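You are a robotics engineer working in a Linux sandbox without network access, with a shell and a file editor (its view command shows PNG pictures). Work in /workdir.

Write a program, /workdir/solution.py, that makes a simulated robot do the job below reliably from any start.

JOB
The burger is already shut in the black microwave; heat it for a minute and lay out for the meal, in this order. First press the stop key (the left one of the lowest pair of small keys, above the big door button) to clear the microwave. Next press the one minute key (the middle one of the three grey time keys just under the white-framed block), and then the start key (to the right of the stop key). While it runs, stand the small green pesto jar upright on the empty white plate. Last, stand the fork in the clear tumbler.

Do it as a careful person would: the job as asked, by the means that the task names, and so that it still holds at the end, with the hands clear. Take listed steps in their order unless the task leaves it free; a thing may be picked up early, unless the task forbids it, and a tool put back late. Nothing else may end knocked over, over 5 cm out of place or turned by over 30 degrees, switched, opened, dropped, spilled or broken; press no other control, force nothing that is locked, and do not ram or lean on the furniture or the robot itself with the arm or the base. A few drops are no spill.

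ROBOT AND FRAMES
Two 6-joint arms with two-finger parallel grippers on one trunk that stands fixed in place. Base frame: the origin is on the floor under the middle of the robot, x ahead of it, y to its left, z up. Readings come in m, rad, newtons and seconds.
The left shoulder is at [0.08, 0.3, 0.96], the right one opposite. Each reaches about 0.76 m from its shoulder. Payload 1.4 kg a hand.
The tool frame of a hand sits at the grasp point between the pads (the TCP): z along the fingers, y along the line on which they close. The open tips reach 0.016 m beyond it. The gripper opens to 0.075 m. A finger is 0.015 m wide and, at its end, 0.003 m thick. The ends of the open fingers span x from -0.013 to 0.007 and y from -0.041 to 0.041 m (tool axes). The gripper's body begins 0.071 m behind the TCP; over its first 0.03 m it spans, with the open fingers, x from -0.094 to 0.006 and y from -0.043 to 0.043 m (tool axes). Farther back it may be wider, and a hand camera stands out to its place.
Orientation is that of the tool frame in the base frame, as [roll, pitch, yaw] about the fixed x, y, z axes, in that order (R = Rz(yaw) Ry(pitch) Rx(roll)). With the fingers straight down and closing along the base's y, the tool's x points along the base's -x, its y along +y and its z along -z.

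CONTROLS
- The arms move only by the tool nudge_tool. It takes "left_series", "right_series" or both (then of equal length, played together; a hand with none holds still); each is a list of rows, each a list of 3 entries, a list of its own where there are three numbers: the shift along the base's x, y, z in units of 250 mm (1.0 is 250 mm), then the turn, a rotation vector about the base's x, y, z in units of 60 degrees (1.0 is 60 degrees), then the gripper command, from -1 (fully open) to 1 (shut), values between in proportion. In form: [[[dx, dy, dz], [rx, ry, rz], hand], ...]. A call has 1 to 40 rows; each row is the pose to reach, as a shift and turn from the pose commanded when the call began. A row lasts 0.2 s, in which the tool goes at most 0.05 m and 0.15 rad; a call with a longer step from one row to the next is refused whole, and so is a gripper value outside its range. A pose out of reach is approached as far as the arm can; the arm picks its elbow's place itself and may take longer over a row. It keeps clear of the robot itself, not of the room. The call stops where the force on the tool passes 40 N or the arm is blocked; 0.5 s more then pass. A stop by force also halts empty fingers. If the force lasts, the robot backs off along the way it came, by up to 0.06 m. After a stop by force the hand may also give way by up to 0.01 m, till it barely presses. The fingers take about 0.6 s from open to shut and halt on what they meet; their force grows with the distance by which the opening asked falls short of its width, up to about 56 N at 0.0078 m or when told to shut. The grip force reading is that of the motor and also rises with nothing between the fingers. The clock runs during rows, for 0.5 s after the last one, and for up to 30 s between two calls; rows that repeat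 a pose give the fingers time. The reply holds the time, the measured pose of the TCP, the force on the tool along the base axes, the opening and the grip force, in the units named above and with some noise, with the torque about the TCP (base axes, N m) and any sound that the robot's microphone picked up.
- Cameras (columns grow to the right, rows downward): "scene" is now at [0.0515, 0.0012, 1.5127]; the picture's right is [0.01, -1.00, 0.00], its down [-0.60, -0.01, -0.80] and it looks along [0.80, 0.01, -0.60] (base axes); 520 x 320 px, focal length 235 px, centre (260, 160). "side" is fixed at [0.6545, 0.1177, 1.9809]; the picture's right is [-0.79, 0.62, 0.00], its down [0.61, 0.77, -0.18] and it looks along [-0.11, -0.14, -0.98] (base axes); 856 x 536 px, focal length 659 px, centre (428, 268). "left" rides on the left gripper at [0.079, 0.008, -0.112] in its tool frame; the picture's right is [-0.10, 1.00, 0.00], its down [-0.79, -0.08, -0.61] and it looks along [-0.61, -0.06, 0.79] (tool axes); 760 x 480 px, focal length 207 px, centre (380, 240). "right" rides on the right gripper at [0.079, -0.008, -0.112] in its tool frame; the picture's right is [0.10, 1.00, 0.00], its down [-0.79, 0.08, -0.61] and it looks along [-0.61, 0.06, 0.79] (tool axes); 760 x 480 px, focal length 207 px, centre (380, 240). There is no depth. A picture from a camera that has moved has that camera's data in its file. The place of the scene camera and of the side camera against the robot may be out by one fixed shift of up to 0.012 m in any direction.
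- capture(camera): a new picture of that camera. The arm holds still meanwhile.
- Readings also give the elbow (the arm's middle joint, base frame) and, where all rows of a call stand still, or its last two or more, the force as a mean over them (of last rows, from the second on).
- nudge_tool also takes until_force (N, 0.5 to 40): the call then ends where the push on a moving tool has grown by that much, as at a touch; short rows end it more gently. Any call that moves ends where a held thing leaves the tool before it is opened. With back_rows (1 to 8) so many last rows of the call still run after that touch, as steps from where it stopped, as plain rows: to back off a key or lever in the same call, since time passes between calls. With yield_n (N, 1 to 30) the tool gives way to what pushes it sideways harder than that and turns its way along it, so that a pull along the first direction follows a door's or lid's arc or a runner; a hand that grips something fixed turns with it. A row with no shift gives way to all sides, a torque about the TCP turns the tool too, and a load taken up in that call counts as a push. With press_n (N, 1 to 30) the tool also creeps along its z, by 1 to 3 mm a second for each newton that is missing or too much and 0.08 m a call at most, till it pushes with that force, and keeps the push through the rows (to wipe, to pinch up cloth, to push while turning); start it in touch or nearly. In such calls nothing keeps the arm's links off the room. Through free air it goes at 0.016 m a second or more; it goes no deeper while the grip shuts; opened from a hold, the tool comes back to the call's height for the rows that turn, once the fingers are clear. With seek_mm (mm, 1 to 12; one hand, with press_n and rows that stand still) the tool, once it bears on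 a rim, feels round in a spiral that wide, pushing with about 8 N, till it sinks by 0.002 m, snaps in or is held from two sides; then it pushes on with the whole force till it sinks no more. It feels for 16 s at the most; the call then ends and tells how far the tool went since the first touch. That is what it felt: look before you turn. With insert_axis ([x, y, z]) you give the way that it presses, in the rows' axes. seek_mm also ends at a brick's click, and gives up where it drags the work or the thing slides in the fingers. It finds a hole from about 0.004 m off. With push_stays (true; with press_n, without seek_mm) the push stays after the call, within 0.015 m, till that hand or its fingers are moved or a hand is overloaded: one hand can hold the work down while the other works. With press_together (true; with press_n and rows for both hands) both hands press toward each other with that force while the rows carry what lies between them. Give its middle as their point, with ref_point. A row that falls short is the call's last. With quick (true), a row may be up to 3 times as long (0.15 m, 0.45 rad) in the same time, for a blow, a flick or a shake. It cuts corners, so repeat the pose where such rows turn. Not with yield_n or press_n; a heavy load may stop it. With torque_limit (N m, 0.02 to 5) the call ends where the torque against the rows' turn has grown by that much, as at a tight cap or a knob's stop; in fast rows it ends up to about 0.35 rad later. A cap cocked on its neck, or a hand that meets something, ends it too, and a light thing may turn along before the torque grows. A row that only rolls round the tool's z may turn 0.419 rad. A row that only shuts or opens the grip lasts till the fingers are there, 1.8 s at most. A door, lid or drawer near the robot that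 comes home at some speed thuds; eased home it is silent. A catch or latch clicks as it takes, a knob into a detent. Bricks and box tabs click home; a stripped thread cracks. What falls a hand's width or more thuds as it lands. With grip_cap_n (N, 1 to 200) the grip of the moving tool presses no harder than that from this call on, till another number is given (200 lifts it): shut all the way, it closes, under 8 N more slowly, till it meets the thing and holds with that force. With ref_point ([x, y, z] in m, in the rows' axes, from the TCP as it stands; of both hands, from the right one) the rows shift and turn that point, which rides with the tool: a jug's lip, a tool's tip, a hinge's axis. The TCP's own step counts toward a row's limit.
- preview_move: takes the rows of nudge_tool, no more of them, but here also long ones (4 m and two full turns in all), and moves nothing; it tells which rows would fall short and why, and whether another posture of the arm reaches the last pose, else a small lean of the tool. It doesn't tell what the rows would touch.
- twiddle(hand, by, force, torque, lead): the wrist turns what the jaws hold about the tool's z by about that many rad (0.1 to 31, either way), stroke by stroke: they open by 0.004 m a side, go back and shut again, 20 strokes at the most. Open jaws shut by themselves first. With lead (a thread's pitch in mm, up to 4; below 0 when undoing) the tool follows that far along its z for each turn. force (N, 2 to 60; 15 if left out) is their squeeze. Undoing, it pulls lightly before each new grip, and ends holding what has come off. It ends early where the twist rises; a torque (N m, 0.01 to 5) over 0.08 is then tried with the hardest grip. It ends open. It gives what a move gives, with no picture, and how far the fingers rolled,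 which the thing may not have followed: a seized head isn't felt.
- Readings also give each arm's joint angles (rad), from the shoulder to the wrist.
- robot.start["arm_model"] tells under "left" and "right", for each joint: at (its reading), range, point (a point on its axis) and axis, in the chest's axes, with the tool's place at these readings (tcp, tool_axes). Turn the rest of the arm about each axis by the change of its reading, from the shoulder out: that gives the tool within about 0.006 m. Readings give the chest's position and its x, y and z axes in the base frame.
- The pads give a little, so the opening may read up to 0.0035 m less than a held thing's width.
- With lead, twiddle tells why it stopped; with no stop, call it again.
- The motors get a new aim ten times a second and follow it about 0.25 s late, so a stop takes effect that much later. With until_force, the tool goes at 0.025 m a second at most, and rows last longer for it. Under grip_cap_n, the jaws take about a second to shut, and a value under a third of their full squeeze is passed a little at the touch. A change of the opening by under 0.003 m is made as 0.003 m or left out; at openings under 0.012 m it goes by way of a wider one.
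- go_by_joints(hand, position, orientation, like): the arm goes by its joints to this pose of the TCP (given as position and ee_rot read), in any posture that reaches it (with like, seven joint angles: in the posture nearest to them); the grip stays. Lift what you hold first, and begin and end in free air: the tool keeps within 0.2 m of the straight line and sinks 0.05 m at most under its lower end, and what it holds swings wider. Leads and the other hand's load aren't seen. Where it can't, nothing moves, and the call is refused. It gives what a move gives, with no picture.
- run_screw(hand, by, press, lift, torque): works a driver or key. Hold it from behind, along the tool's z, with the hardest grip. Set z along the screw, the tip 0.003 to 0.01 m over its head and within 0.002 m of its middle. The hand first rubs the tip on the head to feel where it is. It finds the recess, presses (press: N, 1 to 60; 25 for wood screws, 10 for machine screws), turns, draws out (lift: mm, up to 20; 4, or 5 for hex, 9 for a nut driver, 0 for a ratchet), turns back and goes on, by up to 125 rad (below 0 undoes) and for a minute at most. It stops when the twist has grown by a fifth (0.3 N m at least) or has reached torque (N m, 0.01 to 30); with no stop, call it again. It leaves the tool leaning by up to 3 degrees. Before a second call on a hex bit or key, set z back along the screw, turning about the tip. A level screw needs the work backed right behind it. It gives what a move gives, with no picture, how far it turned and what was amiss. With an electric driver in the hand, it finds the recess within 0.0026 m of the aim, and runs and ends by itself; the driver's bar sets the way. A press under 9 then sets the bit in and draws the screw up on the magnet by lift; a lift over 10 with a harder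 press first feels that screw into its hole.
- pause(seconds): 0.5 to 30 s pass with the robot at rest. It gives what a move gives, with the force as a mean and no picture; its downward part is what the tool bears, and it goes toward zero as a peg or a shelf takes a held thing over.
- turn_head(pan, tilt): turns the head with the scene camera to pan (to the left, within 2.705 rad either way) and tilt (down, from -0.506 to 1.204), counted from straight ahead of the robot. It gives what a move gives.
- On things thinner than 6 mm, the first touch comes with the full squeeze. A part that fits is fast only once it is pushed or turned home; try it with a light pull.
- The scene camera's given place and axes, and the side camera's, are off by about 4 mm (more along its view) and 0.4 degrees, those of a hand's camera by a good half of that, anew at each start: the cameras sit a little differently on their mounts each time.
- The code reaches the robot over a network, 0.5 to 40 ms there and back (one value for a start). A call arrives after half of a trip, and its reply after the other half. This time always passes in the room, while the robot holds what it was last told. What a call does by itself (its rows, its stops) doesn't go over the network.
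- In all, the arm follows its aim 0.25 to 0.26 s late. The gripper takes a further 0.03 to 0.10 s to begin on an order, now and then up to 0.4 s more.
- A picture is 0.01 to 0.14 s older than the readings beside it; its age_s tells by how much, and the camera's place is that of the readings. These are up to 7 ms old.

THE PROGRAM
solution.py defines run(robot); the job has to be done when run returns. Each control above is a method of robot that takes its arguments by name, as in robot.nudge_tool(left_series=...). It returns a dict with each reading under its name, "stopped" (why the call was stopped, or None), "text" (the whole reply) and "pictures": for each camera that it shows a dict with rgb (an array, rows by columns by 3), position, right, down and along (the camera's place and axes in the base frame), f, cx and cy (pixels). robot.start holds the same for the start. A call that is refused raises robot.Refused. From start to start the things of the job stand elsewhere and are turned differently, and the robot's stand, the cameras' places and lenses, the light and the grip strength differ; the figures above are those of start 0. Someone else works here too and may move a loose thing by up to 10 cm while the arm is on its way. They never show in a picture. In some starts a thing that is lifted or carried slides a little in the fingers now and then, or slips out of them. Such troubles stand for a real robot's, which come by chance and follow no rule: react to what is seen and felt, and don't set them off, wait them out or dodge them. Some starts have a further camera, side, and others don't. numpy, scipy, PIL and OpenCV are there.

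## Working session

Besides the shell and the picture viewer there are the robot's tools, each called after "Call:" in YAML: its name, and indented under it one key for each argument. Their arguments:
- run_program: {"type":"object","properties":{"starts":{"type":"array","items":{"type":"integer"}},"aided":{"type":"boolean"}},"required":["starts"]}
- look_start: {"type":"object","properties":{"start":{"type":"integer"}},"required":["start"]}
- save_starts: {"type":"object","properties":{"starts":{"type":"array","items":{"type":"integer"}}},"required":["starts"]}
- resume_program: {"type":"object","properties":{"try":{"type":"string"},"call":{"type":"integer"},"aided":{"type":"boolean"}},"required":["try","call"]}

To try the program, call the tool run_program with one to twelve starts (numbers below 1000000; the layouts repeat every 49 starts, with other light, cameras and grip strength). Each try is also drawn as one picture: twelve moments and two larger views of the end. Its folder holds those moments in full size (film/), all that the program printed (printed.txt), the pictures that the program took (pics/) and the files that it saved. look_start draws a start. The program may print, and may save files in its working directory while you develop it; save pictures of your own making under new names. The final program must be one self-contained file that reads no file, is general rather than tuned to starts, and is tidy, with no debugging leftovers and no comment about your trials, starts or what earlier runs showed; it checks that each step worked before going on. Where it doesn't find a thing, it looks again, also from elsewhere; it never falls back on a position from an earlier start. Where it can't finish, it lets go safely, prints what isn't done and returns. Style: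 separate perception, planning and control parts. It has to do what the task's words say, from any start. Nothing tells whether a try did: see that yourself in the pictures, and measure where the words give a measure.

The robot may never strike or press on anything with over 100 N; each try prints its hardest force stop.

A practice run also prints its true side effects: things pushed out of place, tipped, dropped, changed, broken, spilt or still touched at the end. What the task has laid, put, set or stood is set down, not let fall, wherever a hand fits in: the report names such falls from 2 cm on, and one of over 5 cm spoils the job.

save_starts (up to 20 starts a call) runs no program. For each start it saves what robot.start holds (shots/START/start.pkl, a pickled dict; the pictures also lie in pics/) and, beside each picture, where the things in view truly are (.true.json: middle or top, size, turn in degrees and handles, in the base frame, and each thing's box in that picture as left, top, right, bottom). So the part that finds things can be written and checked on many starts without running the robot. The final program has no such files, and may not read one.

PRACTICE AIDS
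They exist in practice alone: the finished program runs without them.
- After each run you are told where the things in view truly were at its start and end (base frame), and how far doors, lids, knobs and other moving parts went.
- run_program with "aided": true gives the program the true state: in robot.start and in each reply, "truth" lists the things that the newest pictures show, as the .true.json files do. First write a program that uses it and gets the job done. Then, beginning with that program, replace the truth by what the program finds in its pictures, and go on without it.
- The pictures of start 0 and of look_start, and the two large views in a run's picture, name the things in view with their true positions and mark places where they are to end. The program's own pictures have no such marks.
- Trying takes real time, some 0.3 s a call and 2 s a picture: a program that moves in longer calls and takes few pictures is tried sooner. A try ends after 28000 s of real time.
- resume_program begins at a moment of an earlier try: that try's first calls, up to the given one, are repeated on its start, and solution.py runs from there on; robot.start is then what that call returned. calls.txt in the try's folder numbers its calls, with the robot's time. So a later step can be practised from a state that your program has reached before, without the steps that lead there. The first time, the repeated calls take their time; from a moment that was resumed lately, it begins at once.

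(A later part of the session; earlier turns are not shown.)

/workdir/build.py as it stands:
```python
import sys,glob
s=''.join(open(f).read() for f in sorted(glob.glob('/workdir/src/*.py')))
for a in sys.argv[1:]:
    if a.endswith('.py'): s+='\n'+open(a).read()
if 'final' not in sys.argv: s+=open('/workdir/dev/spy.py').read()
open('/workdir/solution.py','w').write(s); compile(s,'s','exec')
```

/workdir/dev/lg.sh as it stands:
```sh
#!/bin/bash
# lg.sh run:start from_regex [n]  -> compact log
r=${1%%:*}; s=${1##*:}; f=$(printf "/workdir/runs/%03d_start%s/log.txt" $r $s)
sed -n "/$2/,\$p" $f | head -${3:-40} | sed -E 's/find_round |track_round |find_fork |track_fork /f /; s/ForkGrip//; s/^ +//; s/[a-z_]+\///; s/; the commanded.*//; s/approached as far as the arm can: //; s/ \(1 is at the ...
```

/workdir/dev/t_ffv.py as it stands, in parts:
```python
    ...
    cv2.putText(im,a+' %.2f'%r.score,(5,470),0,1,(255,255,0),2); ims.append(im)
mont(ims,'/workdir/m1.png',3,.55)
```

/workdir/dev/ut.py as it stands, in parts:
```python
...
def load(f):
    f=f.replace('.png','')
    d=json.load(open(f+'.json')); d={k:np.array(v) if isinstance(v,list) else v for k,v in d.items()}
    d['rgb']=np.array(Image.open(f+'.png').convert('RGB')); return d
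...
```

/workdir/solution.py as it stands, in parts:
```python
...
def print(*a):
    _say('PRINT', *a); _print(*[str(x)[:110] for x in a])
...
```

Call:
run_program:
  starts: [424,426]
  aided: true

```text
start 424: the program ran to its end; ended at 121 s after 117 calls; force stops 0; side effects: none; picture: runs/020_start424/film.png
truly, at the start (base frame, m): stop key middle [0.754, -0.389, 0.976], slid to -0.0 (shut 0.0, open 0.001); one min key middle [0.748, -0.409, 1.046], slid to -0.0 (shut 0.0, open 0.001); start key middle [0.743, -0.427, 0.977], slid to -0.0 (shut 0.0, open 0.001); green pesto jar middle [0.508, -0.289, 0.943], turned -156.0 degrees; side plate middle [0.445, -0.101, 0.91], turned 152.0 degrees; fork middle [0.331, 0.172, 0.911], turned -82.0 degrees; tumbler middle [0.523, 0.096, 0.946], turned -10.0 degrees; lid middle [0.508, -0.289, 0.983], turned -156.0 degrees; top drawer middle [0.542, 0.367, 0.779], slid to 0.0 (shut 0.0, open 0.475); cheese slice middle [0.645, 0.54, 0.909]; cheese saucer middle [0.645, 0.54, 0.91], turned -90.0 degrees; microwave wall switch middle [0.666, -0.539, 1.046], turned to 10.0 degrees (shut -10.0, open 10.0); pasta bag middle [0.664, -0.509, 0.962], turned -180.0 degrees
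truly, at the end (base frame, m): stop key middle [0.754, -0.389, 0.976], slid to -0.0 (shut 0.0, open 0.001); one min key middle [0.748, -0.409, 1.046], slid to -0.0 (shut 0.0, open 0.001); start key middle [0.743, -0.427, 0.977], slid to -0.0 (shut 0.0, open 0.001); green pesto jar middle [0.447, -0.101, 0.949], turned -132.0 degrees; side plate middle [0.445, -0.101, 0.91], turned 152.0 degrees; fork middle [0.55, 0.081, 0.99], turned 153.0 degrees; tumbler middle [0.523, 0.096, 0.946], turned -10.0 degrees; lid middle [0.447, -0.101, 0.989], turned -132.0 degrees
truly, parts that move: stop key slides from 0 (shut) to 1 (open) mm: -0 at the start, -0 to -0 on the way, -0 at the end; one min key slides from 0 (shut) to 1 (open) mm: -0 at the start, -0 to -0 on the way, -0 at the end; start key slides from 0 (shut) to 1 (open) mm: -0 at the start, -0 to -0 on the way, -0 at the end; top drawer slides from 0 (shut) to 475 (open) mm: 0 at the start, 0 to 0 on the way, 0 at the end; microwave wall switch turns from -10 (shut) to 10 (open) degrees: 10 at the start, 10 to 10 on the way, 10 at the end; thaw by weight key slides from 0 (shut) to 1 (open) mm: -0 at the start, -0 to -0 on the way, -0 at the end; pizza key slides from 0 (shut) to 1 (open) mm: -0 at the start, -0 to -0 on the way, -0 at the end; baked potato key slides from 0 (shut) to 1 (open) mm: -0 at the start, -0 to -0 on the way, -0 at the end
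Setback: forced drop.
Done.

start 426: the program ran to its end; ended at 112 s after 115 calls; force stops 0; side effects: none; picture: runs/020_start426/film.png
truly, at the start (base frame, m): stop key middle [0.804, -0.289, 0.976], slid to -0.0 (shut 0.0, open 0.001); one min key middle [0.798, -0.309, 1.046], slid to -0.0 (shut 0.0, open 0.001); start key middle [0.793, -0.327, 0.977], slid to -0.0 (shut 0.0, open 0.001); green pesto jar middle [0.401, -0.198, 0.943], turned -38.0 degrees; side plate middle [0.473, 0.029, 0.91], turned 165.0 degrees; fork middle [0.48, 0.329, 0.911], turned -31.0 degrees; tumbler middle [0.59, 0.21, 0.946], turned -90.0 degrees; lid middle [0.401, -0.198, 0.983], turned -38.0 degrees; top drawer middle [0.592, 0.467, 0.779], slid to 0.0 (shut 0.0, open 0.475); second drawer middle [0.592, 0.467, 0.635], slid to 0.0 (shut 0.0, open 0.475); right cupboard door middle [0.394, -0.135, 0.51], turned to 0.0 degrees (shut 0.0, open 108.0); pasta bag middle [0.714, -0.409, 0.962], turned -180.0 degrees
truly, at the end (base frame, m): stop key middle [0.804, -0.289, 0.976], slid to -0.0 (shut 0.0, open 0.001); one min key middle [0.798, -0.309, 1.046], slid to -0.0 (shut 0.0, open 0.001); start key middle [0.793, -0.327, 0.977], slid to -0.0 (shut 0.0, open 0.001); green pesto jar middle [0.476, 0.032, 0.949], turned -15.0 degrees; side plate middle [0.473, 0.029, 0.91], turned 165.0 degrees; fork middle [0.618, 0.201, 0.988], turned -17.0 degrees; tumbler middle [0.59, 0.21, 0.946], turned -90.0 degrees
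truly, parts that move: stop key slides from 0 (shut) to 1 (open) mm: -0 at the start, -0 to -0 on the way, -0 at the end; one min key slides from 0 (shut) to 1 (open) mm: -0 at the start, -0 to -0 on the way, -0 at the end; start key slides from 0 (shut) to 1 (open) mm: -0 at the start, -0 to -0 on the way, -0 at the end; top drawer slides from 0 (shut) to 475 (open) mm: 0 at the start, 0 to 0 on the way, 0 at the end; second drawer slides from 0 (shut) to 475 (open) mm: 0 at the start, 0 to 0 on the way, 0 at the end; right cupboard door turns from 0 (shut) to 108 (open) degrees: 0 at the start, 0 to 0 on the way, 0 at the end; thaw by weight key slides from 0 (shut) to 1 (open) mm: -0 at the start, -0 to -0 on the way, -0 at the end; pizza key slides from 0 (shut) to 1 (open) mm: -0 at the start, -0 to -0 on the way, -0 at the end
Setback: forced drop.
Done.
```

```bash
cd /workdir && for s in 424 426; do bash dev/lg.sh 20:$s 'forced drop' 14 | cut -c1-120; done
```

```text
PRINT Setback: forced drop.
108 set_fingers L n2 d(0 0 0) p(539 89 1052) F(2 -1 0) w20 lag-6
109 steer L n3 d(-53 23 13) p(488 110 1076) F(4 -2 1) w20 lag5
113 park L n16 d(-325 466 78) p(161 582 1148) F(1 1 -0) w20 lag-1
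116 travel L n13 d(326 -390 -35) p(485 189 1115) F(-2 0 -2) w20 lag0
#47 f left tumbler 0.59 (523 98 899) err(0 2)
#47 find_standing_fork 0.72
120 park L n13 d(-326 390 35) p(163 580 1153) F(2 -1 -2) w20 lag3
#48 f scene sto jar 0.56 (453 -110 909) err(7 -9)
#48 f scene e plate 0.98 (442 -107 900) err(-3 -6)
PRINT Done.
PRINT Setback: forced drop.
100 set_fingers L n2 d(0 0 0) p(601 205 1042) F(4 0 -0) w20 lag-8
101 steer L n3 d(-57 10 12) p(544 214 1061) F(6 -1 1) w20 lag-2
104 park L n15 d(-382 366 86) p(160 581 1146) F(-0 2 2) w20 lag-3
107 travel L n11 d(370 -290 -35) p(528 292 1116) F(-8 -0 -5) w20 lag1
#47 f left tumbler 0.49 (587 210 909) err(-3 -0)
#47 find_standing_fork 0.67
111 park L n11 d(-370 290 35) p(161 582 1152) F(2 -0 2) w20 lag2
#48 f scene sto jar 0.61 (482 26 909) err(6 -6)
#48 f scene e plate 0.96 (479 25 900) err(6 -4)
PRINT Done.
```

```bash
cd /workdir && python build.py final && python dev/lint.py 120 && tail -22 solution.py && md5sum solution.py && python -c "
print([(s,s%49) for s in (7007,12349,23467,34555,45685,56789,67891,78912,89125,91234,101112,131415)])"
```

```text
unused arg plate_shape distance
1633 lines; >120: 0 >130: 0 >140: 0
['print(f"Setback: {setback}.")', 'print(f"Not done: {\', \'.join(list(steps)[index:])} ({trouble}).")', 'print("Done.")']
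    def finish(self):
        """Waits out the minute, and brings the jar back if it is then seen off the plate."""
        self.machine.wait_until(self.started + 60)
        view = self.machine.look()
        if self.jar_on_plate(view):
            return
        if self.spot(view, "jar") and apart(self.known["jar"], self.known["plate"]) > 0.07:
            self.stand_jar()


def run(robot):
    job = Job(robot)
    steps = {"finding the things": job.get_ready, "starting the microwave": job.start_microwave,
             "standing the jar on the plate": job.stand_jar, "standing the fork in the tumbler": job.stand_fork,
             "waiting for the microwave": job.finish}
    for index, step in enumerate(steps.values()):
        try:
            job.attempt(step)
        except (Setback, robot.Refused) as trouble:
            print(f"Not done: {', '.join(list(steps)[index:])} ({trouble}).")
            return
    print("Done.")
7bd9a3e177a0f152a78f735e53b3f27d  solution.py
[(7007, 0), (12349, 1), (23467, 45), (34555, 10), (45685, 17), (56789, 47), (67891, 26), (78912, 22), (89125, 43), (91234, 45), (101112, 25), (131415, 46)]
```

Call:
run_program:
  starts: [7007,12349,23467,34555,45685,56789,67891,78912,89125,91234,101112,131415]
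  aided: false

```text
start 7007: the program ran to its end; ended at 106 s after 117 calls; force stops 0; side effects: none; picture: runs/021_start7007/film.png
truly, at the start (base frame, m): stop key middle [0.804, -0.289, 0.976], slid to -0.0 (shut 0.0, open 0.001); one min key middle [0.798, -0.309, 1.046], slid to -0.0 (shut 0.0, open 0.001); start key middle [0.793, -0.327, 0.977], slid to -0.0 (shut 0.0, open 0.001); green pesto jar middle [0.568, -0.17, 0.943], turned 44.0 degrees; side plate middle [0.533, 0.007, 0.91], turned 175.0 degrees; fork middle [0.523, 0.346, 0.911], turned 0.0 degrees; tumbler middle [0.546, 0.201, 0.946], turned -136.0 degrees; lid middle [0.568, -0.17, 0.983], turned 44.0 degrees; top drawer middle [0.592, 0.467, 0.779], slid to 0.0 (shut 0.0, open 0.475); right cupboard door middle [0.394, -0.135, 0.51], turned to 0.0 degrees (shut 0.0, open 108.0); second drawer middle [0.592, 0.467, 0.635], slid to 0.0 (shut 0.0, open 0.475); pasta bag middle [0.714, -0.409, 0.962], turned -180.0 degrees
truly, at the end (base frame, m): stop key middle [0.804, -0.289, 0.976], slid to -0.0 (shut 0.0, open 0.001); one min key middle [0.798, -0.309, 1.046], slid to -0.0 (shut 0.0, open 0.001); start key middle [0.793, -0.327, 0.977], slid to -0.0 (shut 0.0, open 0.001); green pesto jar middle [0.535, 0.01, 0.949], turned 64.0 degrees; side plate middle [0.533, 0.007, 0.91], turned 175.0 degrees; fork middle [0.575, 0.196, 0.988], turned -10.0 degrees; tumbler middle [0.546, 0.201, 0.946], turned -136.0 degrees
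truly, parts that move: stop key slides from 0 (shut) to 1 (open) mm: -0 at the start, -0 to -0 on the way, -0 at the end; one min key slides from 0 (shut) to 1 (open) mm: -0 at the start, -0 to -0 on the way, -0 at the end; start key slides from 0 (shut) to 1 (open) mm: -0 at the start, -0 to -0 on the way, -0 at the end; top drawer slides from 0 (shut) to 475 (open) mm: 0 at the start, 0 to 0 on the way, 0 at the end; right cupboard door turns from 0 (shut) to 108 (open) degrees: 0 at the start, 0 to 0 on the way, 0 at the end; second drawer slides from 0 (shut) to 475 (open) mm: 0 at the start, 0 to 0 on the way, 0 at the end; microwave wall switch turns from -10 (shut) to 10 (open) degrees: 10 at the start, 10 to 10 on the way, 10 at the end; thaw by weight key slides from 0 (shut) to 1 (open) mm: -0 at the start, -0 to -0 on the way, -0 at the end
Done.

start 12349: the program ran to its end; ended at 111 s after 118 calls; force stops 0; side effects: none; picture: runs/021_start12349/film.png
truly, at the start (base frame, m): stop key middle [0.804, -0.289, 0.976], slid to -0.0 (shut 0.0, open 0.001); one min key middle [0.798, -0.309, 1.046], slid to -0.0 (shut 0.0, open 0.001); start key middle [0.793, -0.327, 0.977], slid to -0.0 (shut 0.0, open 0.001); green pesto jar middle [0.505, -0.189, 0.943], turned 100.0 degrees; side plate middle [0.49, -0.005, 0.91], turned -94.0 degrees; fork middle [0.579, 0.196, 0.911], turned -165.0 degrees; tumbler middle [0.497, 0.311, 0.946], turned 93.0 degrees; lid middle [0.505, -0.189, 0.983], turned 100.0 degrees; top drawer middle [0.592, 0.467, 0.779], slid to 0.0 (shut 0.0, open 0.475); second drawer middle [0.592, 0.467, 0.635], slid to 0.0 (shut 0.0, open 0.475); right cupboard door middle [0.394, -0.135, 0.51],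 turned to 0.0 degrees (shut 0.0, open 108.0); pasta bag middle [0.714, -0.409, 0.962], turned -180.0 degrees
truly, at the end (base frame, m): stop key middle [0.804, -0.289, 0.976], slid to -0.0 (shut 0.0, open 0.001); one min key middle [0.798, -0.309, 1.046], slid to -0.0 (shut 0.0, open 0.001); start key middle [0.793, -0.327, 0.977], slid to -0.0 (shut 0.0, open 0.001); green pesto jar middle [0.49, -0.001, 0.949], turned 119.0 degrees; side plate middle [0.49, -0.005, 0.91], turned -94.0 degrees; fork middle [0.52, 0.309, 0.99], turned -173.0 degrees; tumbler middle [0.489, 0.306, 0.946], turned 88.0 degrees; lid middle [0.49, -0.001, 0.989], turned 119.0 degrees
truly, parts that move: stop key slides from 0 (shut) to 1 (open) mm: -0 at the start, -0 to -0 on the way, -0 at the end; one min key slides from 0 (shut) to 1 (open) mm: -0 at the start, -0 to -0 on the way, -0 at the end; start key slides from 0 (shut) to 1 (open) mm: -0 at the start, -0 to -0 on the way, -0 at the end; top drawer slides from 0 (shut) to 475 (open) mm: 0 at the start, 0 to 0 on the way, 0 at the end; second drawer slides from 0 (shut) to 475 (open) mm: 0 at the start, 0 to 0 on the way, 0 at the end; right cupboard door turns from 0 (shut) to 108 (open) degrees: 0 at the start, 0 to 0 on the way, 0 at the end; thaw by weight key slides from 0 (shut) to 1 (open) mm: -0 at the start, -0 to -0 on the way, -0 at the end; pizza key slides from 0 (shut) to 1 (open) mm: -0 at the start, -0 to -0 on the way, -0 at the end
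Done.

start 23467: the program ran to its end; ended at 112 s after 117 calls; force stops 0; side effects: none; picture: runs/021_start23467/film.png
truly, at the start (base frame, m): stop key middle [0.804, -0.289, 0.976], slid to -0.0 (shut 0.0, open 0.001); one min key middle [0.798, -0.309, 1.046], slid to -0.0 (shut 0.0, open 0.001); start key middle [0.793, -0.327, 0.977], slid to -0.0 (shut 0.0, open 0.001); green pesto jar middle [0.475, -0.19, 0.943], turned -19.0 degrees; side plate middle [0.58, 0.016, 0.91], turned -178.0 degrees; fork middle [0.482, 0.282, 0.911], turned -76.0 degrees; tumbler middle [0.586, 0.229, 0.946], turned 125.0 degrees; lid middle [0.475, -0.19, 0.983], turned -19.0 degrees; top drawer middle [0.592, 0.467, 0.779], slid to 0.0 (shut 0.0, open 0.475); second drawer middle [0.592, 0.467, 0.635], slid to 0.0 (shut 0.0, open 0.475); right cupboard door middle [0.394, -0.135, 0.51], turned to 0.0 degrees (shut 0.0, open 108.0); pasta bag middle [0.714, -0.409, 0.962], turned -180.0 degrees
truly, at the end (base frame, m): stop key middle [0.804, -0.289, 0.976], slid to -0.0 (shut 0.0, open 0.001); one min key middle [0.798, -0.309, 1.046], slid to -0.0 (shut 0.0, open 0.001); start key middle [0.793, -0.327, 0.977], slid to -0.0 (shut 0.0, open 0.001); green pesto jar middle [0.579, 0.016, 0.949], turned -1.0 degrees; side plate middle [0.58, 0.016, 0.91], turned -178.0 degrees; fork middle [0.616, 0.222, 0.99], turned 166.0 degrees; tumbler middle [0.586, 0.229, 0.946], turned 125.0 degrees
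truly, parts that move: stop key slides from 0 (shut) to 1 (open) mm: -0 at the start, -0 to -0 on the way, -0 at the end; one min key slides from 0 (shut) to 1 (open) mm: -0 at the start, -0 to -0 on the way, -0 at the end; start key slides from 0 (shut) to 1 (open) mm: -0 at the start, -0 to -0 on the way, -0 at the end; top drawer slides from 0 (shut) to 475 (open) mm: 0 at the start, 0 to 0 on the way, 0 at the end; second drawer slides from 0 (shut) to 475 (open) mm: 0 at the start, 0 to 0 on the way, 0 at the end; right cupboard door turns from 0 (shut) to 108 (open) degrees: 0 at the start, 0 to 0 on the way, 0 at the end; thaw by weight key slides from 0 (shut) to 1 (open) mm: -0 at the start, -0 to -0 on the way, -0 at the end; pizza key slides from 0 (shut) to 1 (open) mm: -0 at the start, -0 to -0 on the way, -0 at the end
Done.

start 34555: the program ran to its end; ended at 130 s after 136 calls; force stops 0; side effects: none; picture: runs/021_start34555/film.png
truly, at the start (base frame, m): stop key middle [0.804, -0.289, 0.976], slid to -0.0 (shut 0.0, open 0.001); one min key middle [0.798, -0.309, 1.046], slid to -0.0 (shut 0.0, open 0.001); start key middle [0.793, -0.327, 0.977], slid to -0.0 (shut 0.0, open 0.001); green pesto jar middle [0.453, -0.212, 0.943], turned 129.0 degrees; side plate middle [0.507, 0.004, 0.91], turned -5.0 degrees; fork middle [0.397, 0.286, 0.911], turned -114.0 degrees; tumbler middle [0.592, 0.337, 0.946], turned -25.0 degrees; lid middle [0.453, -0.212, 0.983], turned 128.0 degrees; top drawer middle [0.592, 0.467, 0.779], slid to 0.0 (shut 0.0, open 0.475); second drawer middle [0.592, 0.467, 0.635], slid to 0.0 (shut 0.0, open 0.475); right cupboard door middle [0.394, -0.135, 0.51], turned to 0.0 degrees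 (shut 0.0, open 108.0); pasta bag middle [0.714, -0.409, 0.962], turned -180.0 degrees
truly, at the end (base frame, m): stop key middle [0.804, -0.289, 0.976], slid to -0.0 (shut 0.0, open 0.001); one min key middle [0.798, -0.309, 1.046], slid to -0.0 (shut 0.0, open 0.001); start key middle [0.793, -0.327, 0.977], slid to -0.0 (shut 0.0, open 0.001); green pesto jar middle [0.513, 0.009, 0.949], turned 148.0 degrees; side plate middle [0.507, 0.004, 0.91], turned -5.0 degrees; fork middle [0.623, 0.339, 0.99], turned -177.0 degrees; tumbler middle [0.592, 0.337, 0.946], turned -25.0 degrees; lid middle [0.513, 0.009, 0.989], turned 148.0 degrees; microwave wall switch middle [0.716, -0.439, 1.046], turned to 10.0 degrees (shut -10.0, open 10.0)
truly, parts that move: stop key slides from 0 (shut) to 1 (open) mm: -0 at the start, -0 to -0 on the way, -0 at the end; one min key slides from 0 (shut) to 1 (open) mm: -0 at the start, -0 to -0 on the way, -0 at the end; start key slides from 0 (shut) to 1 (open) mm: -0 at the start, -0 to -0 on the way, -0 at the end; top drawer slides from 0 (shut) to 475 (open) mm: 0 at the start, 0 to 0 on the way, 0 at the end; second drawer slides from 0 (shut) to 475 (open) mm: 0 at the start, 0 to 0 on the way, 0 at the end; right cupboard door turns from 0 (shut) to 108 (open) degrees: 0 at the start, 0 to 0 on the way, 0 at the end; microwave wall switch turns from -10 (shut) to 10 (open) degrees: 10 at the start, 10 to 10 on the way, 10 at the end; pizza key slides from 0 (shut) to 1 (open) mm: -0 at the start, -0 to -0 on the way, -0 at the end
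Setback: a move was cut short: stopped in row 3 (right hand): the held thing left the tool; the commanded pose is now the measured one.
Done.

start 45685: the program ran to its end; ended at 127 s after 138 calls; force stops 0; side effects: none; picture: runs/021_start45685/film.png
truly, at the start (base frame, m): stop key middle [0.754, -0.389, 0.976], slid to -0.0 (shut 0.0, open 0.001); one min key middle [0.748, -0.409, 1.046], slid to -0.0 (shut 0.0, open 0.001); start key middle [0.743, -0.427, 0.977], slid to -0.0 (shut 0.0, open 0.001); green pesto jar middle [0.389, -0.248, 0.943], turned -145.0 degrees; side plate middle [0.414, -0.083, 0.91], turned -85.0 degrees; fork middle [0.406, 0.14, 0.911], turned -71.0 degrees; tumbler middle [0.517, 0.221, 0.946], turned -50.0 degrees; lid middle [0.389, -0.248, 0.983], turned -145.0 degrees; top drawer middle [0.542, 0.367, 0.779], slid to 0.0 (shut 0.0, open 0.475); cheese slice middle [0.645, 0.54, 0.909]; cheese saucer middle [0.645, 0.54, 0.91], turned -90.0 degrees; microwave wall switch middle [0.666, -0.539, 1.046], turned to 10.0 degrees (shut -10.0, open 10.0); pasta bag middle [0.664, -0.509, 0.962], turned -180.0 degrees
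truly, at the end (base frame, m): stop key middle [0.754, -0.389, 0.976], slid to -0.0 (shut 0.0, open 0.001); one min key middle [0.748, -0.409, 1.046], slid to -0.0 (shut 0.0, open 0.001); start key middle [0.743, -0.427, 0.977], slid to -0.0 (shut 0.0, open 0.001); green pesto jar middle [0.42, -0.076, 0.949], turned -97.0 degrees; side plate middle [0.414, -0.082, 0.91], turned -86.0 degrees; fork middle [0.547, 0.22, 0.989], turned -12.0 degrees; tumbler middle [0.517, 0.221, 0.946], turned -50.0 degrees; lid middle [0.42, -0.076, 0.989], turned -97.0 degrees; microwave wall switch middle [0.666, -0.539, 1.046], turned to 10.0 degrees (shut -10.0, open 10.0)
truly, parts that move: stop key slides from 0 (shut) to 1 (open) mm: -0 at the start, -0 to -0 on the way, -0 at the end; one min key slides from 0 (shut) to 1 (open) mm: -0 at the start, -0 to -0 on the way, -0 at the end; start key slides from 0 (shut) to 1 (open) mm: -0 at the start, -0 to -0 on the way, -0 at the end; top drawer slides from 0 (shut) to 475 (open) mm: 0 at the start, 0 to 0 on the way, 0 at the end; microwave wall switch turns from -10 (shut) to 10 (open) degrees: 10 at the start, 10 to 10 on the way, 10 at the end; thaw by weight key slides from 0 (shut) to 1 (open) mm: -0 at the start, -0 to -0 on the way, -0 at the end; pizza key slides from 0 (shut) to 1 (open) mm: -0 at the start, -0 to -0 on the way, -0 at the end; baked potato key slides from 0 (shut) to 1 (open) mm: -0 at the start, -0 to -0 on the way, -0 at the end
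Setback: a move was cut short: stopped in row 1 (right hand): the held thing left the tool; the commanded pose is now the measured one.
Done.

start 56789: the program ran to its end; ended at 156 s after 170 calls; force stops 0; side effects: none; picture: runs/021_start56789/film.png
truly, at the start (base frame, m): stop key middle [0.804, -0.289, 0.976], slid to -0.0 (shut 0.0, open 0.001); one min key middle [0.798, -0.309, 1.046], slid to -0.0 (shut 0.0, open 0.001); start key middle [0.793, -0.327, 0.977], slid to -0.0 (shut 0.0, open 0.001); green pesto jar middle [0.585, -0.225, 0.943], turned -135.0 degrees; side plate middle [0.48, 0.013, 0.91], turned 11.0 degrees; fork middle [0.516, 0.315, 0.911], turned -15.0 degrees; tumbler middle [0.531, 0.209, 0.946], turned 106.0 degrees; lid middle [0.585, -0.225, 0.983], turned -135.0 degrees; top drawer middle [0.592, 0.467, 0.779], slid to 0.0 (shut 0.0, open 0.475); second drawer middle [0.592, 0.467, 0.635], slid to 0.0 (shut 0.0, open 0.475); right cupboard door middle [0.394, -0.135, 0.51], turned to 0.0 degrees (shut 0.0, open 108.0); pasta bag middle [0.714, -0.409, 0.962], turned -180.0 degrees
truly, at the end (base frame, m): stop key middle [0.804, -0.289, 0.976], slid to -0.0 (shut 0.0, open 0.001); one min key middle [0.798, -0.309, 1.046], slid to -0.0 (shut 0.0, open 0.001); start key middle [0.793, -0.327, 0.977], slid to -0.0 (shut 0.0, open 0.001); green pesto jar middle [0.478, 0.008, 0.949], turned -103.0 degrees; side plate middle [0.48, 0.013, 0.91], turned 11.0 degrees; fork middle [0.56, 0.203, 0.989], turned -12.0 degrees; tumbler middle [0.531, 0.209, 0.946], turned 106.0 degrees; lid middle [0.478, 0.008, 0.989], turned -103.0 degrees; microwave wall switch middle [0.716, -0.439, 1.046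], turned to 10.0 degrees (shut -10.0, open 10.0)
truly, parts that move: stop key slides from 0 (shut) to 1 (open) mm: -0 at the start, -0 to -0 on the way, -0 at the end; one min key slides from 0 (shut) to 1 (open) mm: -0 at the start, -0 to -0 on the way, -0 at the end; start key slides from 0 (shut) to 1 (open) mm: -0 at the start, -0 to -0 on the way, -0 at the end; top drawer slides from 0 (shut) to 475 (open) mm: 0 at the start, 0 to 0 on the way, 0 at the end; second drawer slides from 0 (shut) to 475 (open) mm: 0 at the start, 0 to 0 on the way, 0 at the end; right cupboard door turns from 0 (shut) to 108 (open) degrees: 0 at the start, 0 to 0 on the way, 0 at the end; microwave wall switch turns from -10 (shut) to 10 (open) degrees: 10 at the start, 10 to 10 on the way, 10 at the end; pizza key slides from 0 (shut) to 1 (open) mm: -0 at the start, -0 to -0 on the way, -0 at the end
Done.

start 67891: the program ran to its end; ended at 109 s after 115 calls; force stops 0; side effects: none; picture: runs/021_start67891/film.png
truly, at the start (base frame, m): stop key middle [0.804, -0.289, 0.976], slid to -0.0 (shut 0.0, open 0.001); one min key middle [0.798, -0.309, 1.046], slid to -0.0 (shut 0.0, open 0.001); start key middle [0.793, -0.327, 0.977], slid to -0.0 (shut 0.0, open 0.001); green pesto jar middle [0.578, -0.245, 0.943], turned 20.0 degrees; side plate middle [0.608, -0.087, 0.91], turned -177.0 degrees; fork middle [0.369, 0.275, 0.911], turned 83.0 degrees; tumbler middle [0.529, 0.112, 0.946], turned -129.0 degrees; lid middle [0.578, -0.245, 0.983], turned 20.0 degrees; top drawer middle [0.592, 0.467, 0.779], slid to 0.0 (shut 0.0, open 0.475); second drawer middle [0.592, 0.467, 0.635], slid to 0.0 (shut 0.0, open 0.475); right cupboard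 door middle [0.394, -0.135, 0.51], turned to 0.0 degrees (shut 0.0, open 108.0); pasta bag middle [0.714, -0.409, 0.962], turned -180.0 degrees
truly, at the end (base frame, m): stop key middle [0.804, -0.289, 0.976], slid to -0.0 (shut 0.0, open 0.001); one min key middle [0.798, -0.309, 1.046], slid to -0.0 (shut 0.0, open 0.001); start key middle [0.793, -0.327, 0.977], slid to -0.0 (shut 0.0, open 0.001); green pesto jar middle [0.614, -0.085, 0.949], turned 37.0 degrees; side plate middle [0.608, -0.087, 0.91], turned -177.0 degrees; fork middle [0.557, 0.098, 0.99], turned 153.0 degrees; tumbler middle [0.529, 0.112, 0.946], turned -129.0 degrees; lid middle [0.614, -0.085, 0.989], turned 37.0 degrees
truly, parts that move: stop key slides from 0 (shut) to 1 (open) mm: -0 at the start, -0 to -0 on the way, -0 at the end; one min key slides from 0 (shut) to 1 (open) mm: -0 at the start, -0 to -0 on the way, -0 at the end; start key slides from 0 (shut) to 1 (open) mm: -0 at the start, -0 to -0 on the way, -0 at the end; top drawer slides from 0 (shut) to 475 (open) mm: 0 at the start, 0 to 0 on the way, 0 at the end; second drawer slides from 0 (shut) to 475 (open) mm: 0 at the start, 0 to 0 on the way, 0 at the end; right cupboard door turns from 0 (shut) to 108 (open) degrees: 0 at the start, 0 to 0 on the way, 0 at the end; pizza key slides from 0 (shut) to 1 (open) mm: -0 at the start, -0 to -0 on the way, -0 at the end; thaw by weight key slides from 0 (shut) to 1 (open) mm: -0 at the start, -0 to -0 on the way, -0 at the end
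Done.

start 78912: the program ran to its end; ended at 110 s after 117 calls; force stops 0; side effects: none; picture: runs/021_start78912/film.png
truly, at the start (base frame, m): stop key middle [0.804, -0.389, 0.976], slid to -0.0 (shut 0.0, open 0.001); one min key middle [0.798, -0.409, 1.046], slid to -0.0 (shut 0.0, open 0.001); start key middle [0.793, -0.427, 0.977], slid to -0.0 (shut 0.0, open 0.001); green pesto jar middle [0.475, -0.273, 0.943], turned -21.0 degrees; side plate middle [0.532, -0.083, 0.91], turned 0.0 degrees; fork middle [0.433, 0.118, 0.911], turned 137.0 degrees; tumbler middle [0.59, 0.11, 0.946], turned -90.0 degrees; lid middle [0.475, -0.273, 0.983], turned -21.0 degrees; top drawer middle [0.592, 0.367, 0.779], slid to 0.0 (shut 0.0, open 0.475); second drawer middle [0.592, 0.367, 0.635], slid to 0.0 (shut 0.0, open 0.475); right cupboard door middle [0.394, -0.235, 0.51], turned to 0.0 degrees (shut 0.0, open 108.0)
truly, at the end (base frame, m): stop key middle [0.804, -0.389, 0.976], slid to -0.0 (shut 0.0, open 0.001); one min key middle [0.798, -0.409, 1.046], slid to -0.0 (shut 0.0, open 0.001); start key middle [0.793, -0.427, 0.977], slid to -0.0 (shut 0.0, open 0.001); green pesto jar middle [0.532, -0.078, 0.949], turned -10.0 degrees; side plate middle [0.532, -0.083, 0.91], turned 0.0 degrees; fork middle [0.619, 0.098, 0.99], turned 158.0 degrees; tumbler middle [0.59, 0.11, 0.946], turned -90.0 degrees; lid middle [0.532, -0.078, 0.989], turned -10.0 degrees
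truly, parts that move: stop key slides from 0 (shut) to 1 (open) mm: -0 at the start, -0 to -0 on the way, -0 at the end; one min key slides from 0 (shut) to 1 (open) mm: -0 at the start, -0 to -0 on the way, -0 at the end; start key slides from 0 (shut) to 1 (open) mm: -0 at the start, -0 to -0 on the way, -0 at the end; top drawer slides from 0 (shut) to 475 (open) mm: 0 at the start, 0 to 0 on the way, 0 at the end; second drawer slides from 0 (shut) to 475 (open) mm: 0 at the start, 0 to 0 on the way, 0 at the end; right cupboard door turns from 0 (shut) to 108 (open) degrees: 0 at the start, 0 to 0 on the way, 0 at the end; thaw by weight key slides from 0 (shut) to 1 (open) mm: -0 at the start, -0 to -0 on the way, -0 at the end; pizza key slides from 0 (shut) to 1 (open) mm: -0 at the start, -0 to -0 on the way, -0 at the end
Done.

start 89125: the program ran to its end; ended at 107 s after 116 calls; force stops 0; side effects: none; picture: runs/021_start89125/film.png
truly, at the start (base frame, m): stop key middle [0.804, -0.289, 0.976], slid to -0.0 (shut 0.0, open 0.001); one min key middle [0.798, -0.309, 1.046], slid to -0.0 (shut 0.0, open 0.001); start key middle [0.793, -0.327, 0.977], slid to -0.0 (shut 0.0, open 0.001); green pesto jar middle [0.561, -0.274, 0.943], turned -19.0 degrees; side plate middle [0.542, 0.026, 0.91], turned 83.0 degrees; fork middle [0.454, 0.343, 0.911], turned 51.0 degrees; tumbler middle [0.6, 0.209, 0.946], turned -88.0 degrees; lid middle [0.561, -0.274, 0.983], turned -19.0 degrees; top drawer middle [0.592, 0.467, 0.779], slid to 0.0 (shut 0.0, open 0.475); right cupboard door middle [0.394, -0.135, 0.51], turned to 0.0 degrees (shut 0.0, open 108.0); second drawer middle [0.592, 0.467, 0.635], slid to 0.0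 (shut 0.0, open 0.475); pasta bag middle [0.714, -0.409, 0.962], turned -180.0 degrees
truly, at the end (base frame, m): stop key middle [0.804, -0.289, 0.976], slid to -0.0 (shut 0.0, open 0.001); one min key middle [0.798, -0.309, 1.046], slid to -0.0 (shut 0.0, open 0.001); start key middle [0.793, -0.327, 0.977], slid to -0.0 (shut 0.0, open 0.001); green pesto jar middle [0.536, 0.023, 0.949], turned 11.0 degrees; side plate middle [0.542, 0.026, 0.91], turned 83.0 degrees; fork middle [0.629, 0.204, 0.988], turned -11.0 degrees; tumbler middle [0.6, 0.209, 0.946], turned -88.0 degrees
truly, parts that move: stop key slides from 0 (shut) to 1 (open) mm: -0 at the start, -0 to -0 on the way, -0 at the end; one min key slides from 0 (shut) to 1 (open) mm: -0 at the start, -0 to -0 on the way, -0 at the end; start key slides from 0 (shut) to 1 (open) mm: -0 at the start, -0 to -0 on the way, -0 at the end; top drawer slides from 0 (shut) to 475 (open) mm: 0 at the start, 0 to 0 on the way, 0 at the end; right cupboard door turns from 0 (shut) to 108 (open) degrees: 0 at the start, 0 to 0 on the way, 0 at the end; second drawer slides from 0 (shut) to 475 (open) mm: 0 at the start, 0 to 0 on the way, 0 at the end; pizza key slides from 0 (shut) to 1 (open) mm: -0 at the start, -0 to -0 on the way, -0 at the end; thaw by weight key slides from 0 (shut) to 1 (open) mm: -0 at the start, -0 to -0 on the way, -0 at the end
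Done.

start 91234: the program ran to its end; ended at 112 s after 119 calls; force stops 0; side effects: none; picture: runs/021_start91234/film.png
truly, at the start (base frame, m): green pesto jar middle [0.475, -0.19, 0.943], turned -19.0 degrees; side plate middle [0.58, 0.016, 0.91], turned -178.0 degrees; fork middle [0.482, 0.282, 0.911], turned -76.0 degrees; tumbler middle [0.586, 0.229, 0.946], turned 125.0 degrees; lid middle [0.475, -0.19, 0.983], turned -19.0 degrees; top drawer middle [0.592, 0.467, 0.779], slid to 0.0 (shut 0.0, open 0.475); second drawer middle [0.592, 0.467, 0.635], slid to 0.0 (shut 0.0, open 0.475); right cupboard door middle [0.394, -0.135, 0.51], turned to 0.0 degrees (shut 0.0, open 108.0); pasta bag middle [0.714, -0.409, 0.962], turned -180.0 degrees
truly, at the end (base frame, m): stop key middle [0.804, -0.289, 0.976], slid to -0.0 (shut 0.0, open 0.001); one min key middle [0.798, -0.309, 1.046], slid to -0.0 (shut 0.0, open 0.001); start key middle [0.793, -0.327, 0.977], slid to -0.0 (shut 0.0, open 0.001); green pesto jar middle [0.577, 0.019, 0.949], turned -2.0 degrees; side plate middle [0.58, 0.016, 0.91], turned -178.0 degrees; fork middle [0.617, 0.228, 0.99], turned 178.0 degrees; tumbler middle [0.586, 0.229, 0.946], turned 125.0 degrees
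truly, parts that move: top drawer slides from 0 (shut) to 475 (open) mm: 0 at the start, 0 to 0 on the way, 0 at the end; second drawer slides from 0 (shut) to 475 (open) mm: 0 at the start, 0 to 0 on the way, 0 at the end; right cupboard door turns from 0 (shut) to 108 (open) degrees: 0 at the start, 0 to 0 on the way, 0 at the end; stop key slides from 0 (shut) to 1 (open) mm: -0 at the start, -0 to -0 on the way, -0 at the end; one min key slides from 0 (shut) to 1 (open) mm: -0 at the start, -0 to -0 on the way, -0 at the end; start key slides from 0 (shut) to 1 (open) mm: -0 at the start, -0 to -0 on the way, -0 at the end; thaw by weight key slides from 0 (shut) to 1 (open) mm: -0 at the start, -0 to -0 on the way, -0 at the end; pizza key slides from 0 (shut) to 1 (open) mm: -0 at the start, -0 to -0 on the way, -0 at the end
Done.

start 101112: the program ran to its end; ended at 120 s after 136 calls; force stops 0; side effects: none; picture: runs/021_start101112/film.png
truly, at the start (base frame, m): stop key middle [0.804, -0.389, 0.976], slid to -0.0 (shut 0.0, open 0.001); one min key middle [0.798, -0.409, 1.046], slid to -0.0 (shut 0.0, open 0.001); start key middle [0.793, -0.427, 0.977], slid to -0.0 (shut 0.0, open 0.001); green pesto jar middle [0.538, -0.308, 0.943], turned -143.0 degrees; side plate middle [0.464, -0.069, 0.91], turned -138.0 degrees; fork middle [0.386, 0.216, 0.911], turned 101.0 degrees; tumbler middle [0.559, 0.23, 0.946], turned 25.0 degrees; lid middle [0.538, -0.308, 0.983], turned -143.0 degrees; top drawer middle [0.592, 0.367, 0.779], slid to 0.0 (shut 0.0, open 0.475); second drawer middle [0.592, 0.367, 0.635], slid to 0.0 (shut 0.0, open 0.475); right cupboard door middle [0.394, -0.235, 0.51], turned to 0.0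 degrees (shut 0.0, open 108.0)
truly, at the end (base frame, m): stop key middle [0.804, -0.389, 0.976], slid to -0.0 (shut 0.0, open 0.001); one min key middle [0.798, -0.409, 1.046], slid to -0.0 (shut 0.0, open 0.001); start key middle [0.793, -0.427, 0.977], slid to -0.0 (shut 0.0, open 0.001); green pesto jar middle [0.466, -0.065, 0.949], turned -111.0 degrees; side plate middle [0.464, -0.069, 0.91], turned -138.0 degrees; fork middle [0.591, 0.229, 0.99], turned 176.0 degrees; tumbler middle [0.56, 0.23, 0.946], turned 25.0 degrees; lid middle [0.466, -0.065, 0.989], turned -111.0 degrees
truly, parts that move: stop key slides from 0 (shut) to 1 (open) mm: -0 at the start, -0 to -0 on the way, -0 at the end; one min key slides from 0 (shut) to 1 (open) mm: -0 at the start, -0 to -0 on the way, -0 at the end; start key slides from 0 (shut) to 1 (open) mm: -0 at the start, -0 to -0 on the way, -0 at the end; top drawer slides from 0 (shut) to 475 (open) mm: 0 at the start, 0 to 0 on the way, 0 at the end; second drawer slides from 0 (shut) to 475 (open) mm: 0 at the start, 0 to 0 on the way, 0 at the end; right cupboard door turns from 0 (shut) to 108 (open) degrees: 0 at the start, 0 to 0 on the way, 0 at the end; thaw by weight key slides from 0 (shut) to 1 (open) mm: -0 at the start, -0 to -0 on the way, -0 at the end; pizza key slides from 0 (shut) to 1 (open) mm: -0 at the start, -0 to -0 on the way, -0 at the end
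Done.

start 131415: the program ran to its end; ended at 138 s after 140 calls; force stops 0; side effects: mustard jar tipped; picture: runs/021_start131415/film.png
truly, at the start (base frame, m): stop key middle [0.804, -0.289, 0.976], slid to -0.0 (shut 0.0, open 0.001); one min key middle [0.798, -0.309, 1.046], slid to -0.0 (shut 0.0, open 0.001); start key middle [0.793, -0.327, 0.977], slid to -0.0 (shut 0.0, open 0.001); green pesto jar middle [0.528, -0.259, 0.943], turned -85.0 degrees; side plate middle [0.511, 0.029, 0.91], turned -167.0 degrees; fork middle [0.456, 0.338, 0.911], turned -175.0 degrees; tumbler middle [0.591, 0.23, 0.946], turned -154.0 degrees; lid middle [0.528, -0.259, 0.983], turned -85.0 degrees; top drawer middle [0.592, 0.467, 0.779], slid to 0.0 (shut 0.0, open 0.475); right cupboard door middle [0.394, -0.135, 0.51], turned to 0.0 degrees (shut 0.0, open 108.0); pasta bag middle [0.714, -0.409, 0.962], turned -180.0 degrees; second drawer middle [0.592, 0.467, 0.635], slid to 0.0 (shut 0.0, open 0.475)
truly, at the end (base frame, m): stop key middle [0.804, -0.289, 0.976], slid to -0.0 (shut 0.0, open 0.001); one min key middle [0.798, -0.309, 1.046], slid to -0.0 (shut 0.0, open 0.001); start key middle [0.793, -0.327, 0.977], slid to -0.0 (shut 0.0, open 0.001); green pesto jar middle [0.568, -0.217, 0.93], turned -114.0 degrees; side plate middle [0.511, 0.029, 0.91], turned -167.0 degrees; fork middle [0.456, 0.338, 0.911], turned -175.0 degrees; tumbler middle [0.591, 0.23, 0.946], turned -154.0 degrees; lid middle [0.605, -0.234, 0.93], turned -114.0 degrees
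truly, parts that move: stop key slides from 0 (shut) to 1 (open) mm: -0 at the start, -0 to -0 on the way, -0 at the end; one min key slides from 0 (shut) to 1 (open) mm: -0 at the start, -0 to -0 on the way, -0 at the end; start key slides from 0 (shut) to 1 (open) mm: -0 at the start, -0 to -0 on the way, -0 at the end; top drawer slides from 0 (shut) to 475 (open) mm: 0 at the start, 0 to 0 on the way, 0 at the end; right cupboard door turns from 0 (shut) to 108 (open) degrees: 0 at the start, 0 to 0 on the way, 0 at the end; second drawer slides from 0 (shut) to 475 (open) mm: 0 at the start, 0 to 0 on the way, 0 at the end; thaw by weight key slides from 0 (shut) to 1 (open) mm: -0 at the start, -0 to -0 on the way, -0 at the end; pizza key slides from 0 (shut) to 1 (open) mm: -0 at the start, -0 to -0 on the way, -0 at the end
Setback: a move was cut short: stopped in row 3 (right hand): the held thing left the tool; the commanded pose is now the measured one.
Setback: the jar is not to be seen.
Setback: the jar is not to be seen.
Setback: the jar is not to be seen.
Setback: the jar is not to be seen.
Not done: standing the jar on the plate, standing the fork in the tumbler, waiting for the microwave (the jar is not to be seen).
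```

```bash
cd /workdir && cp solution.py final_v1.py
for s in 131415 34555 45685; do echo == $s; grep -n -B7 -A2 'left the tool' runs/021_start$s/calls.txt | cut -c1-150 | head -12; done; sed -n 55,72p runs/021_start131415/calls.txt | cut -c1-200; ls runs/021_start131415/pics | grep png | sed -n 24,40p | tr '\n' ' '
```

```text
== 131415
== 34555
== 45685
55 44.5 s capture
56 45.7 s nudge_tool
57 45.7 s capture
58 47.6 s nudge_tool
59 47.7 s capture
60 49.1 s nudge_tool
61 49.1 s capture
62 50.5 s nudge_tool
63 51.5 s nudge_tool
64 52.6 s nudge_tool
65 54.5 s nudge_tool
66 54.5 s capture
67 54.6 s capture
68 56.1 s turn_head
69 56.1 s capture
70 57.8 s turn_head
71 57.8 s capture
72 60.4 s nudge_tool
040_right.png 042_right.png 044_right.png 047_right.png 051_right.png 053_right.png 055_right.png 059_scene.png 060_right.png 062_right.png 064_right.png 066_right.png 069_right.png 075_scene.png 076_scene.png 078_scene.png 080_scene.png 
```

View /workdir/runs/021_start131415/film.png

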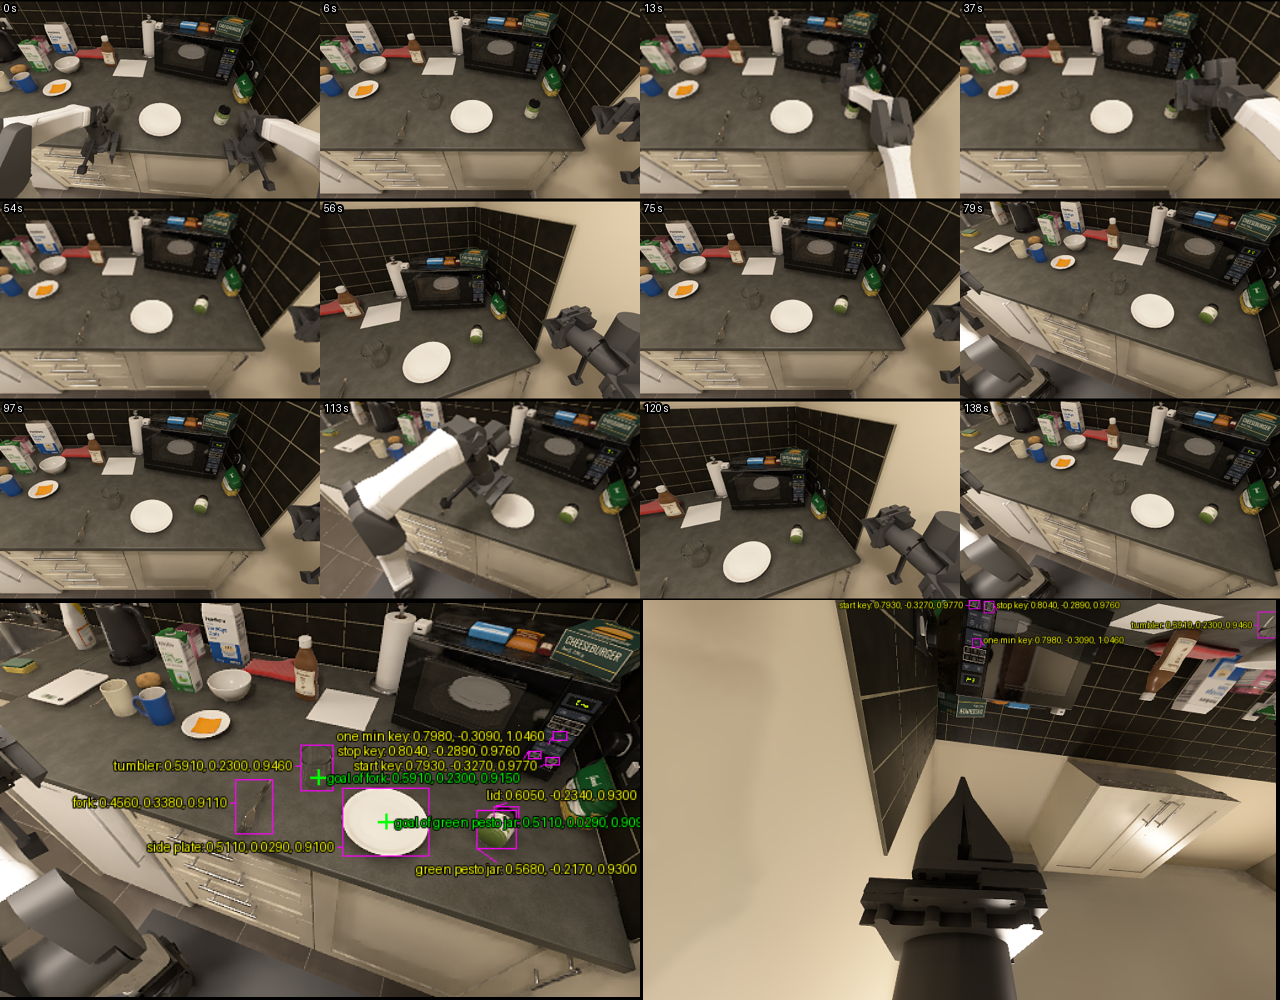

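```bash
cd /workdir && ls runs/021_start131415 runs/021_start131415/film | tr '\n' ' '; for s in 34555 45685; do echo; ls runs/021_start$s/pics | grep png | sed -n 29,42p | tr '\n' ' '; done; echo; head -c 600 runs/021_start131415/pics/069_right.json; echo; python - <<'EOF'
import json,glob,numpy as np
for s in (131415,34555,45685):
    print(s)
    for f in sorted(glob.glob(f'/workdir/runs/021_start{s}/pics/0[5-7]*_right.json')):
        j=json.load(open(f)); n=int(f.split('/')[-1][:3])
        if 56<n<80: print(' ',n,np.round(j['position'],3),np.round(j['along'],2))
EOF
```

```text
runs/021_start131415: calls.txt film film.png pics printed.txt solution.py  runs/021_start131415/film: 00_0s.png 01_6s.png 02_13s.png 03_37s.png 04_54s.png 05_56s.png 06_75s.png 07_79s.png 08_97s.png 09_113s.png 10_120s.png 11_138s.png 
052_right.png 054_right.png 058_scene.png 059_right.png 061_right.png 063_right.png 065_right.png 071_scene.png 072_scene.png 074_right.png 076_right.png 079_right.png 082_scene.png 083_right.png 
052_right.png 056_scene.png 057_right.png 059_right.png 061_right.png 063_right.png 069_scene.png 070_scene.png 072_right.png 074_right.png 077_right.png 081_scene.png 082_right.png 084_right.png 
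{"position": [0.4009, -0.2418, 1.0317], "right": [-0.2641, 0.9618, -0.0726], "down": [0.1072, 0.104, 0.9888], "along": [0.9585, 0.2533, -0.1306], "f": 207.3, "cx": 380.0, "cy": 240.0, "age_s": 0.039}
131415
  60 [ 0.406 -0.28   0.943] [ 0.98  0.17 -0.08]
  62 [ 0.397 -0.28   0.966] [ 0.97  0.17 -0.16]
  64 [ 0.4   -0.28   0.995] [ 0.97  0.17 -0.16]
  66 [ 0.401 -0.242  1.   ] [ 0.96  0.25 -0.11]
  69 [ 0.401 -0.242  1.032] [ 0.96  0.25 -0.13]
34555
  59 [ 0.331 -0.238  0.96 ] [ 0.97  0.24 -0.07]
  61 [ 0.324 -0.24   0.997] [ 0.96  0.24 -0.14]
  63 [ 0.326 -0.24   1.018] [ 0.96  0.24 -0.14]
  65 [ 0.338 -0.205  1.02 ] [ 0.94  0.33 -0.12]
  74 [ 0.238 -0.247  1.056] [0.92 0.38 0.09]
  76 [ 0.273 -0.219  1.007] [0.92 0.38 0.08]
  79 [ 0.31  -0.203  0.981] [0.92 0.38 0.06]
45685
  57 [ 0.265 -0.273  0.953] [ 0.97  0.22 -0.07]
  59 [ 0.255 -0.275  0.982] [ 0.96  0.22 -0.15]
  61 [ 0.256 -0.275  1.005] [ 0.96  0.22 -0.15]
  63 [ 0.273 -0.236  1.008] [ 0.93  0.34 -0.1 ]
  72 [ 0.155 -0.281  1.045] [0.93 0.34 0.15]
  74 [ 0.177 -0.274  0.987] [0.93 0.34 0.12]
  77 [ 0.212 -0.262  0.97 ] [0.93 0.34 0.13]
```

```bash
cd /workdir && cat > dev/mont.py <<'EOF'
import sys,cv2,numpy as np,glob
cols,sc=int(sys.argv[1]),float(sys.argv[2]); ims=[]; d=None
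for a in sys.argv[3:]:
    if ':' in a: r,s=a.split(':'); d=sorted(glob.glob('/workdir/runs/%03d_start%s*'%(int(r),s)))[0]; continue
    f=glob.glob(d+'/pics/%03d_*.png'%int(a.rstrip('m')))[0]; im=cv2.imread(f)
    if 'scene' not in f: im=im[::-1,::-1]
    if a.endswith('m'): h,w=im.shape[:2]; im=im[h//4:,w//8:w-w//8] 
    im=cv2.resize(im,(int(760*sc),int(480*sc)),interpolation=cv2.INTER_AREA); cv2.putText(im,'%s #%s'%(s,a),(3,14),0,.45,(0,255,255),1); ims.append(im)
while len(ims)%cols: ims.append(ims[0]*0)
cv2.imwrite('/workdir/m1.png',np.vstack([np.hstack(ims[i:i+cols]) for i in range(0,len(ims),cols)]))
EOF
python dev/mont.py 4 0.44 21:131415 60m 64m 66m 69m 21:34555 59m 61m 63m 65m 21:45685 57m 59m 61m 63m; sed -n 50,64p runs/021_start131415/calls.txt | tr '\n' ';'
```

```text
50 41.3 s nudge_tool;51 43.0 s nudge_tool;52 43.0 s capture;53 43.0 s capture;54 44.5 s nudge_tool;55 44.5 s capture;56 45.7 s nudge_tool;57 45.7 s capture;58 47.6 s nudge_tool;59 47.7 s capture;60 49.1 s nudge_tool;61 49.1 s capture;62 50.5 s nudge_tool;63 51.5 s nudge_tool;64 52.6 s nudge_tool;
```

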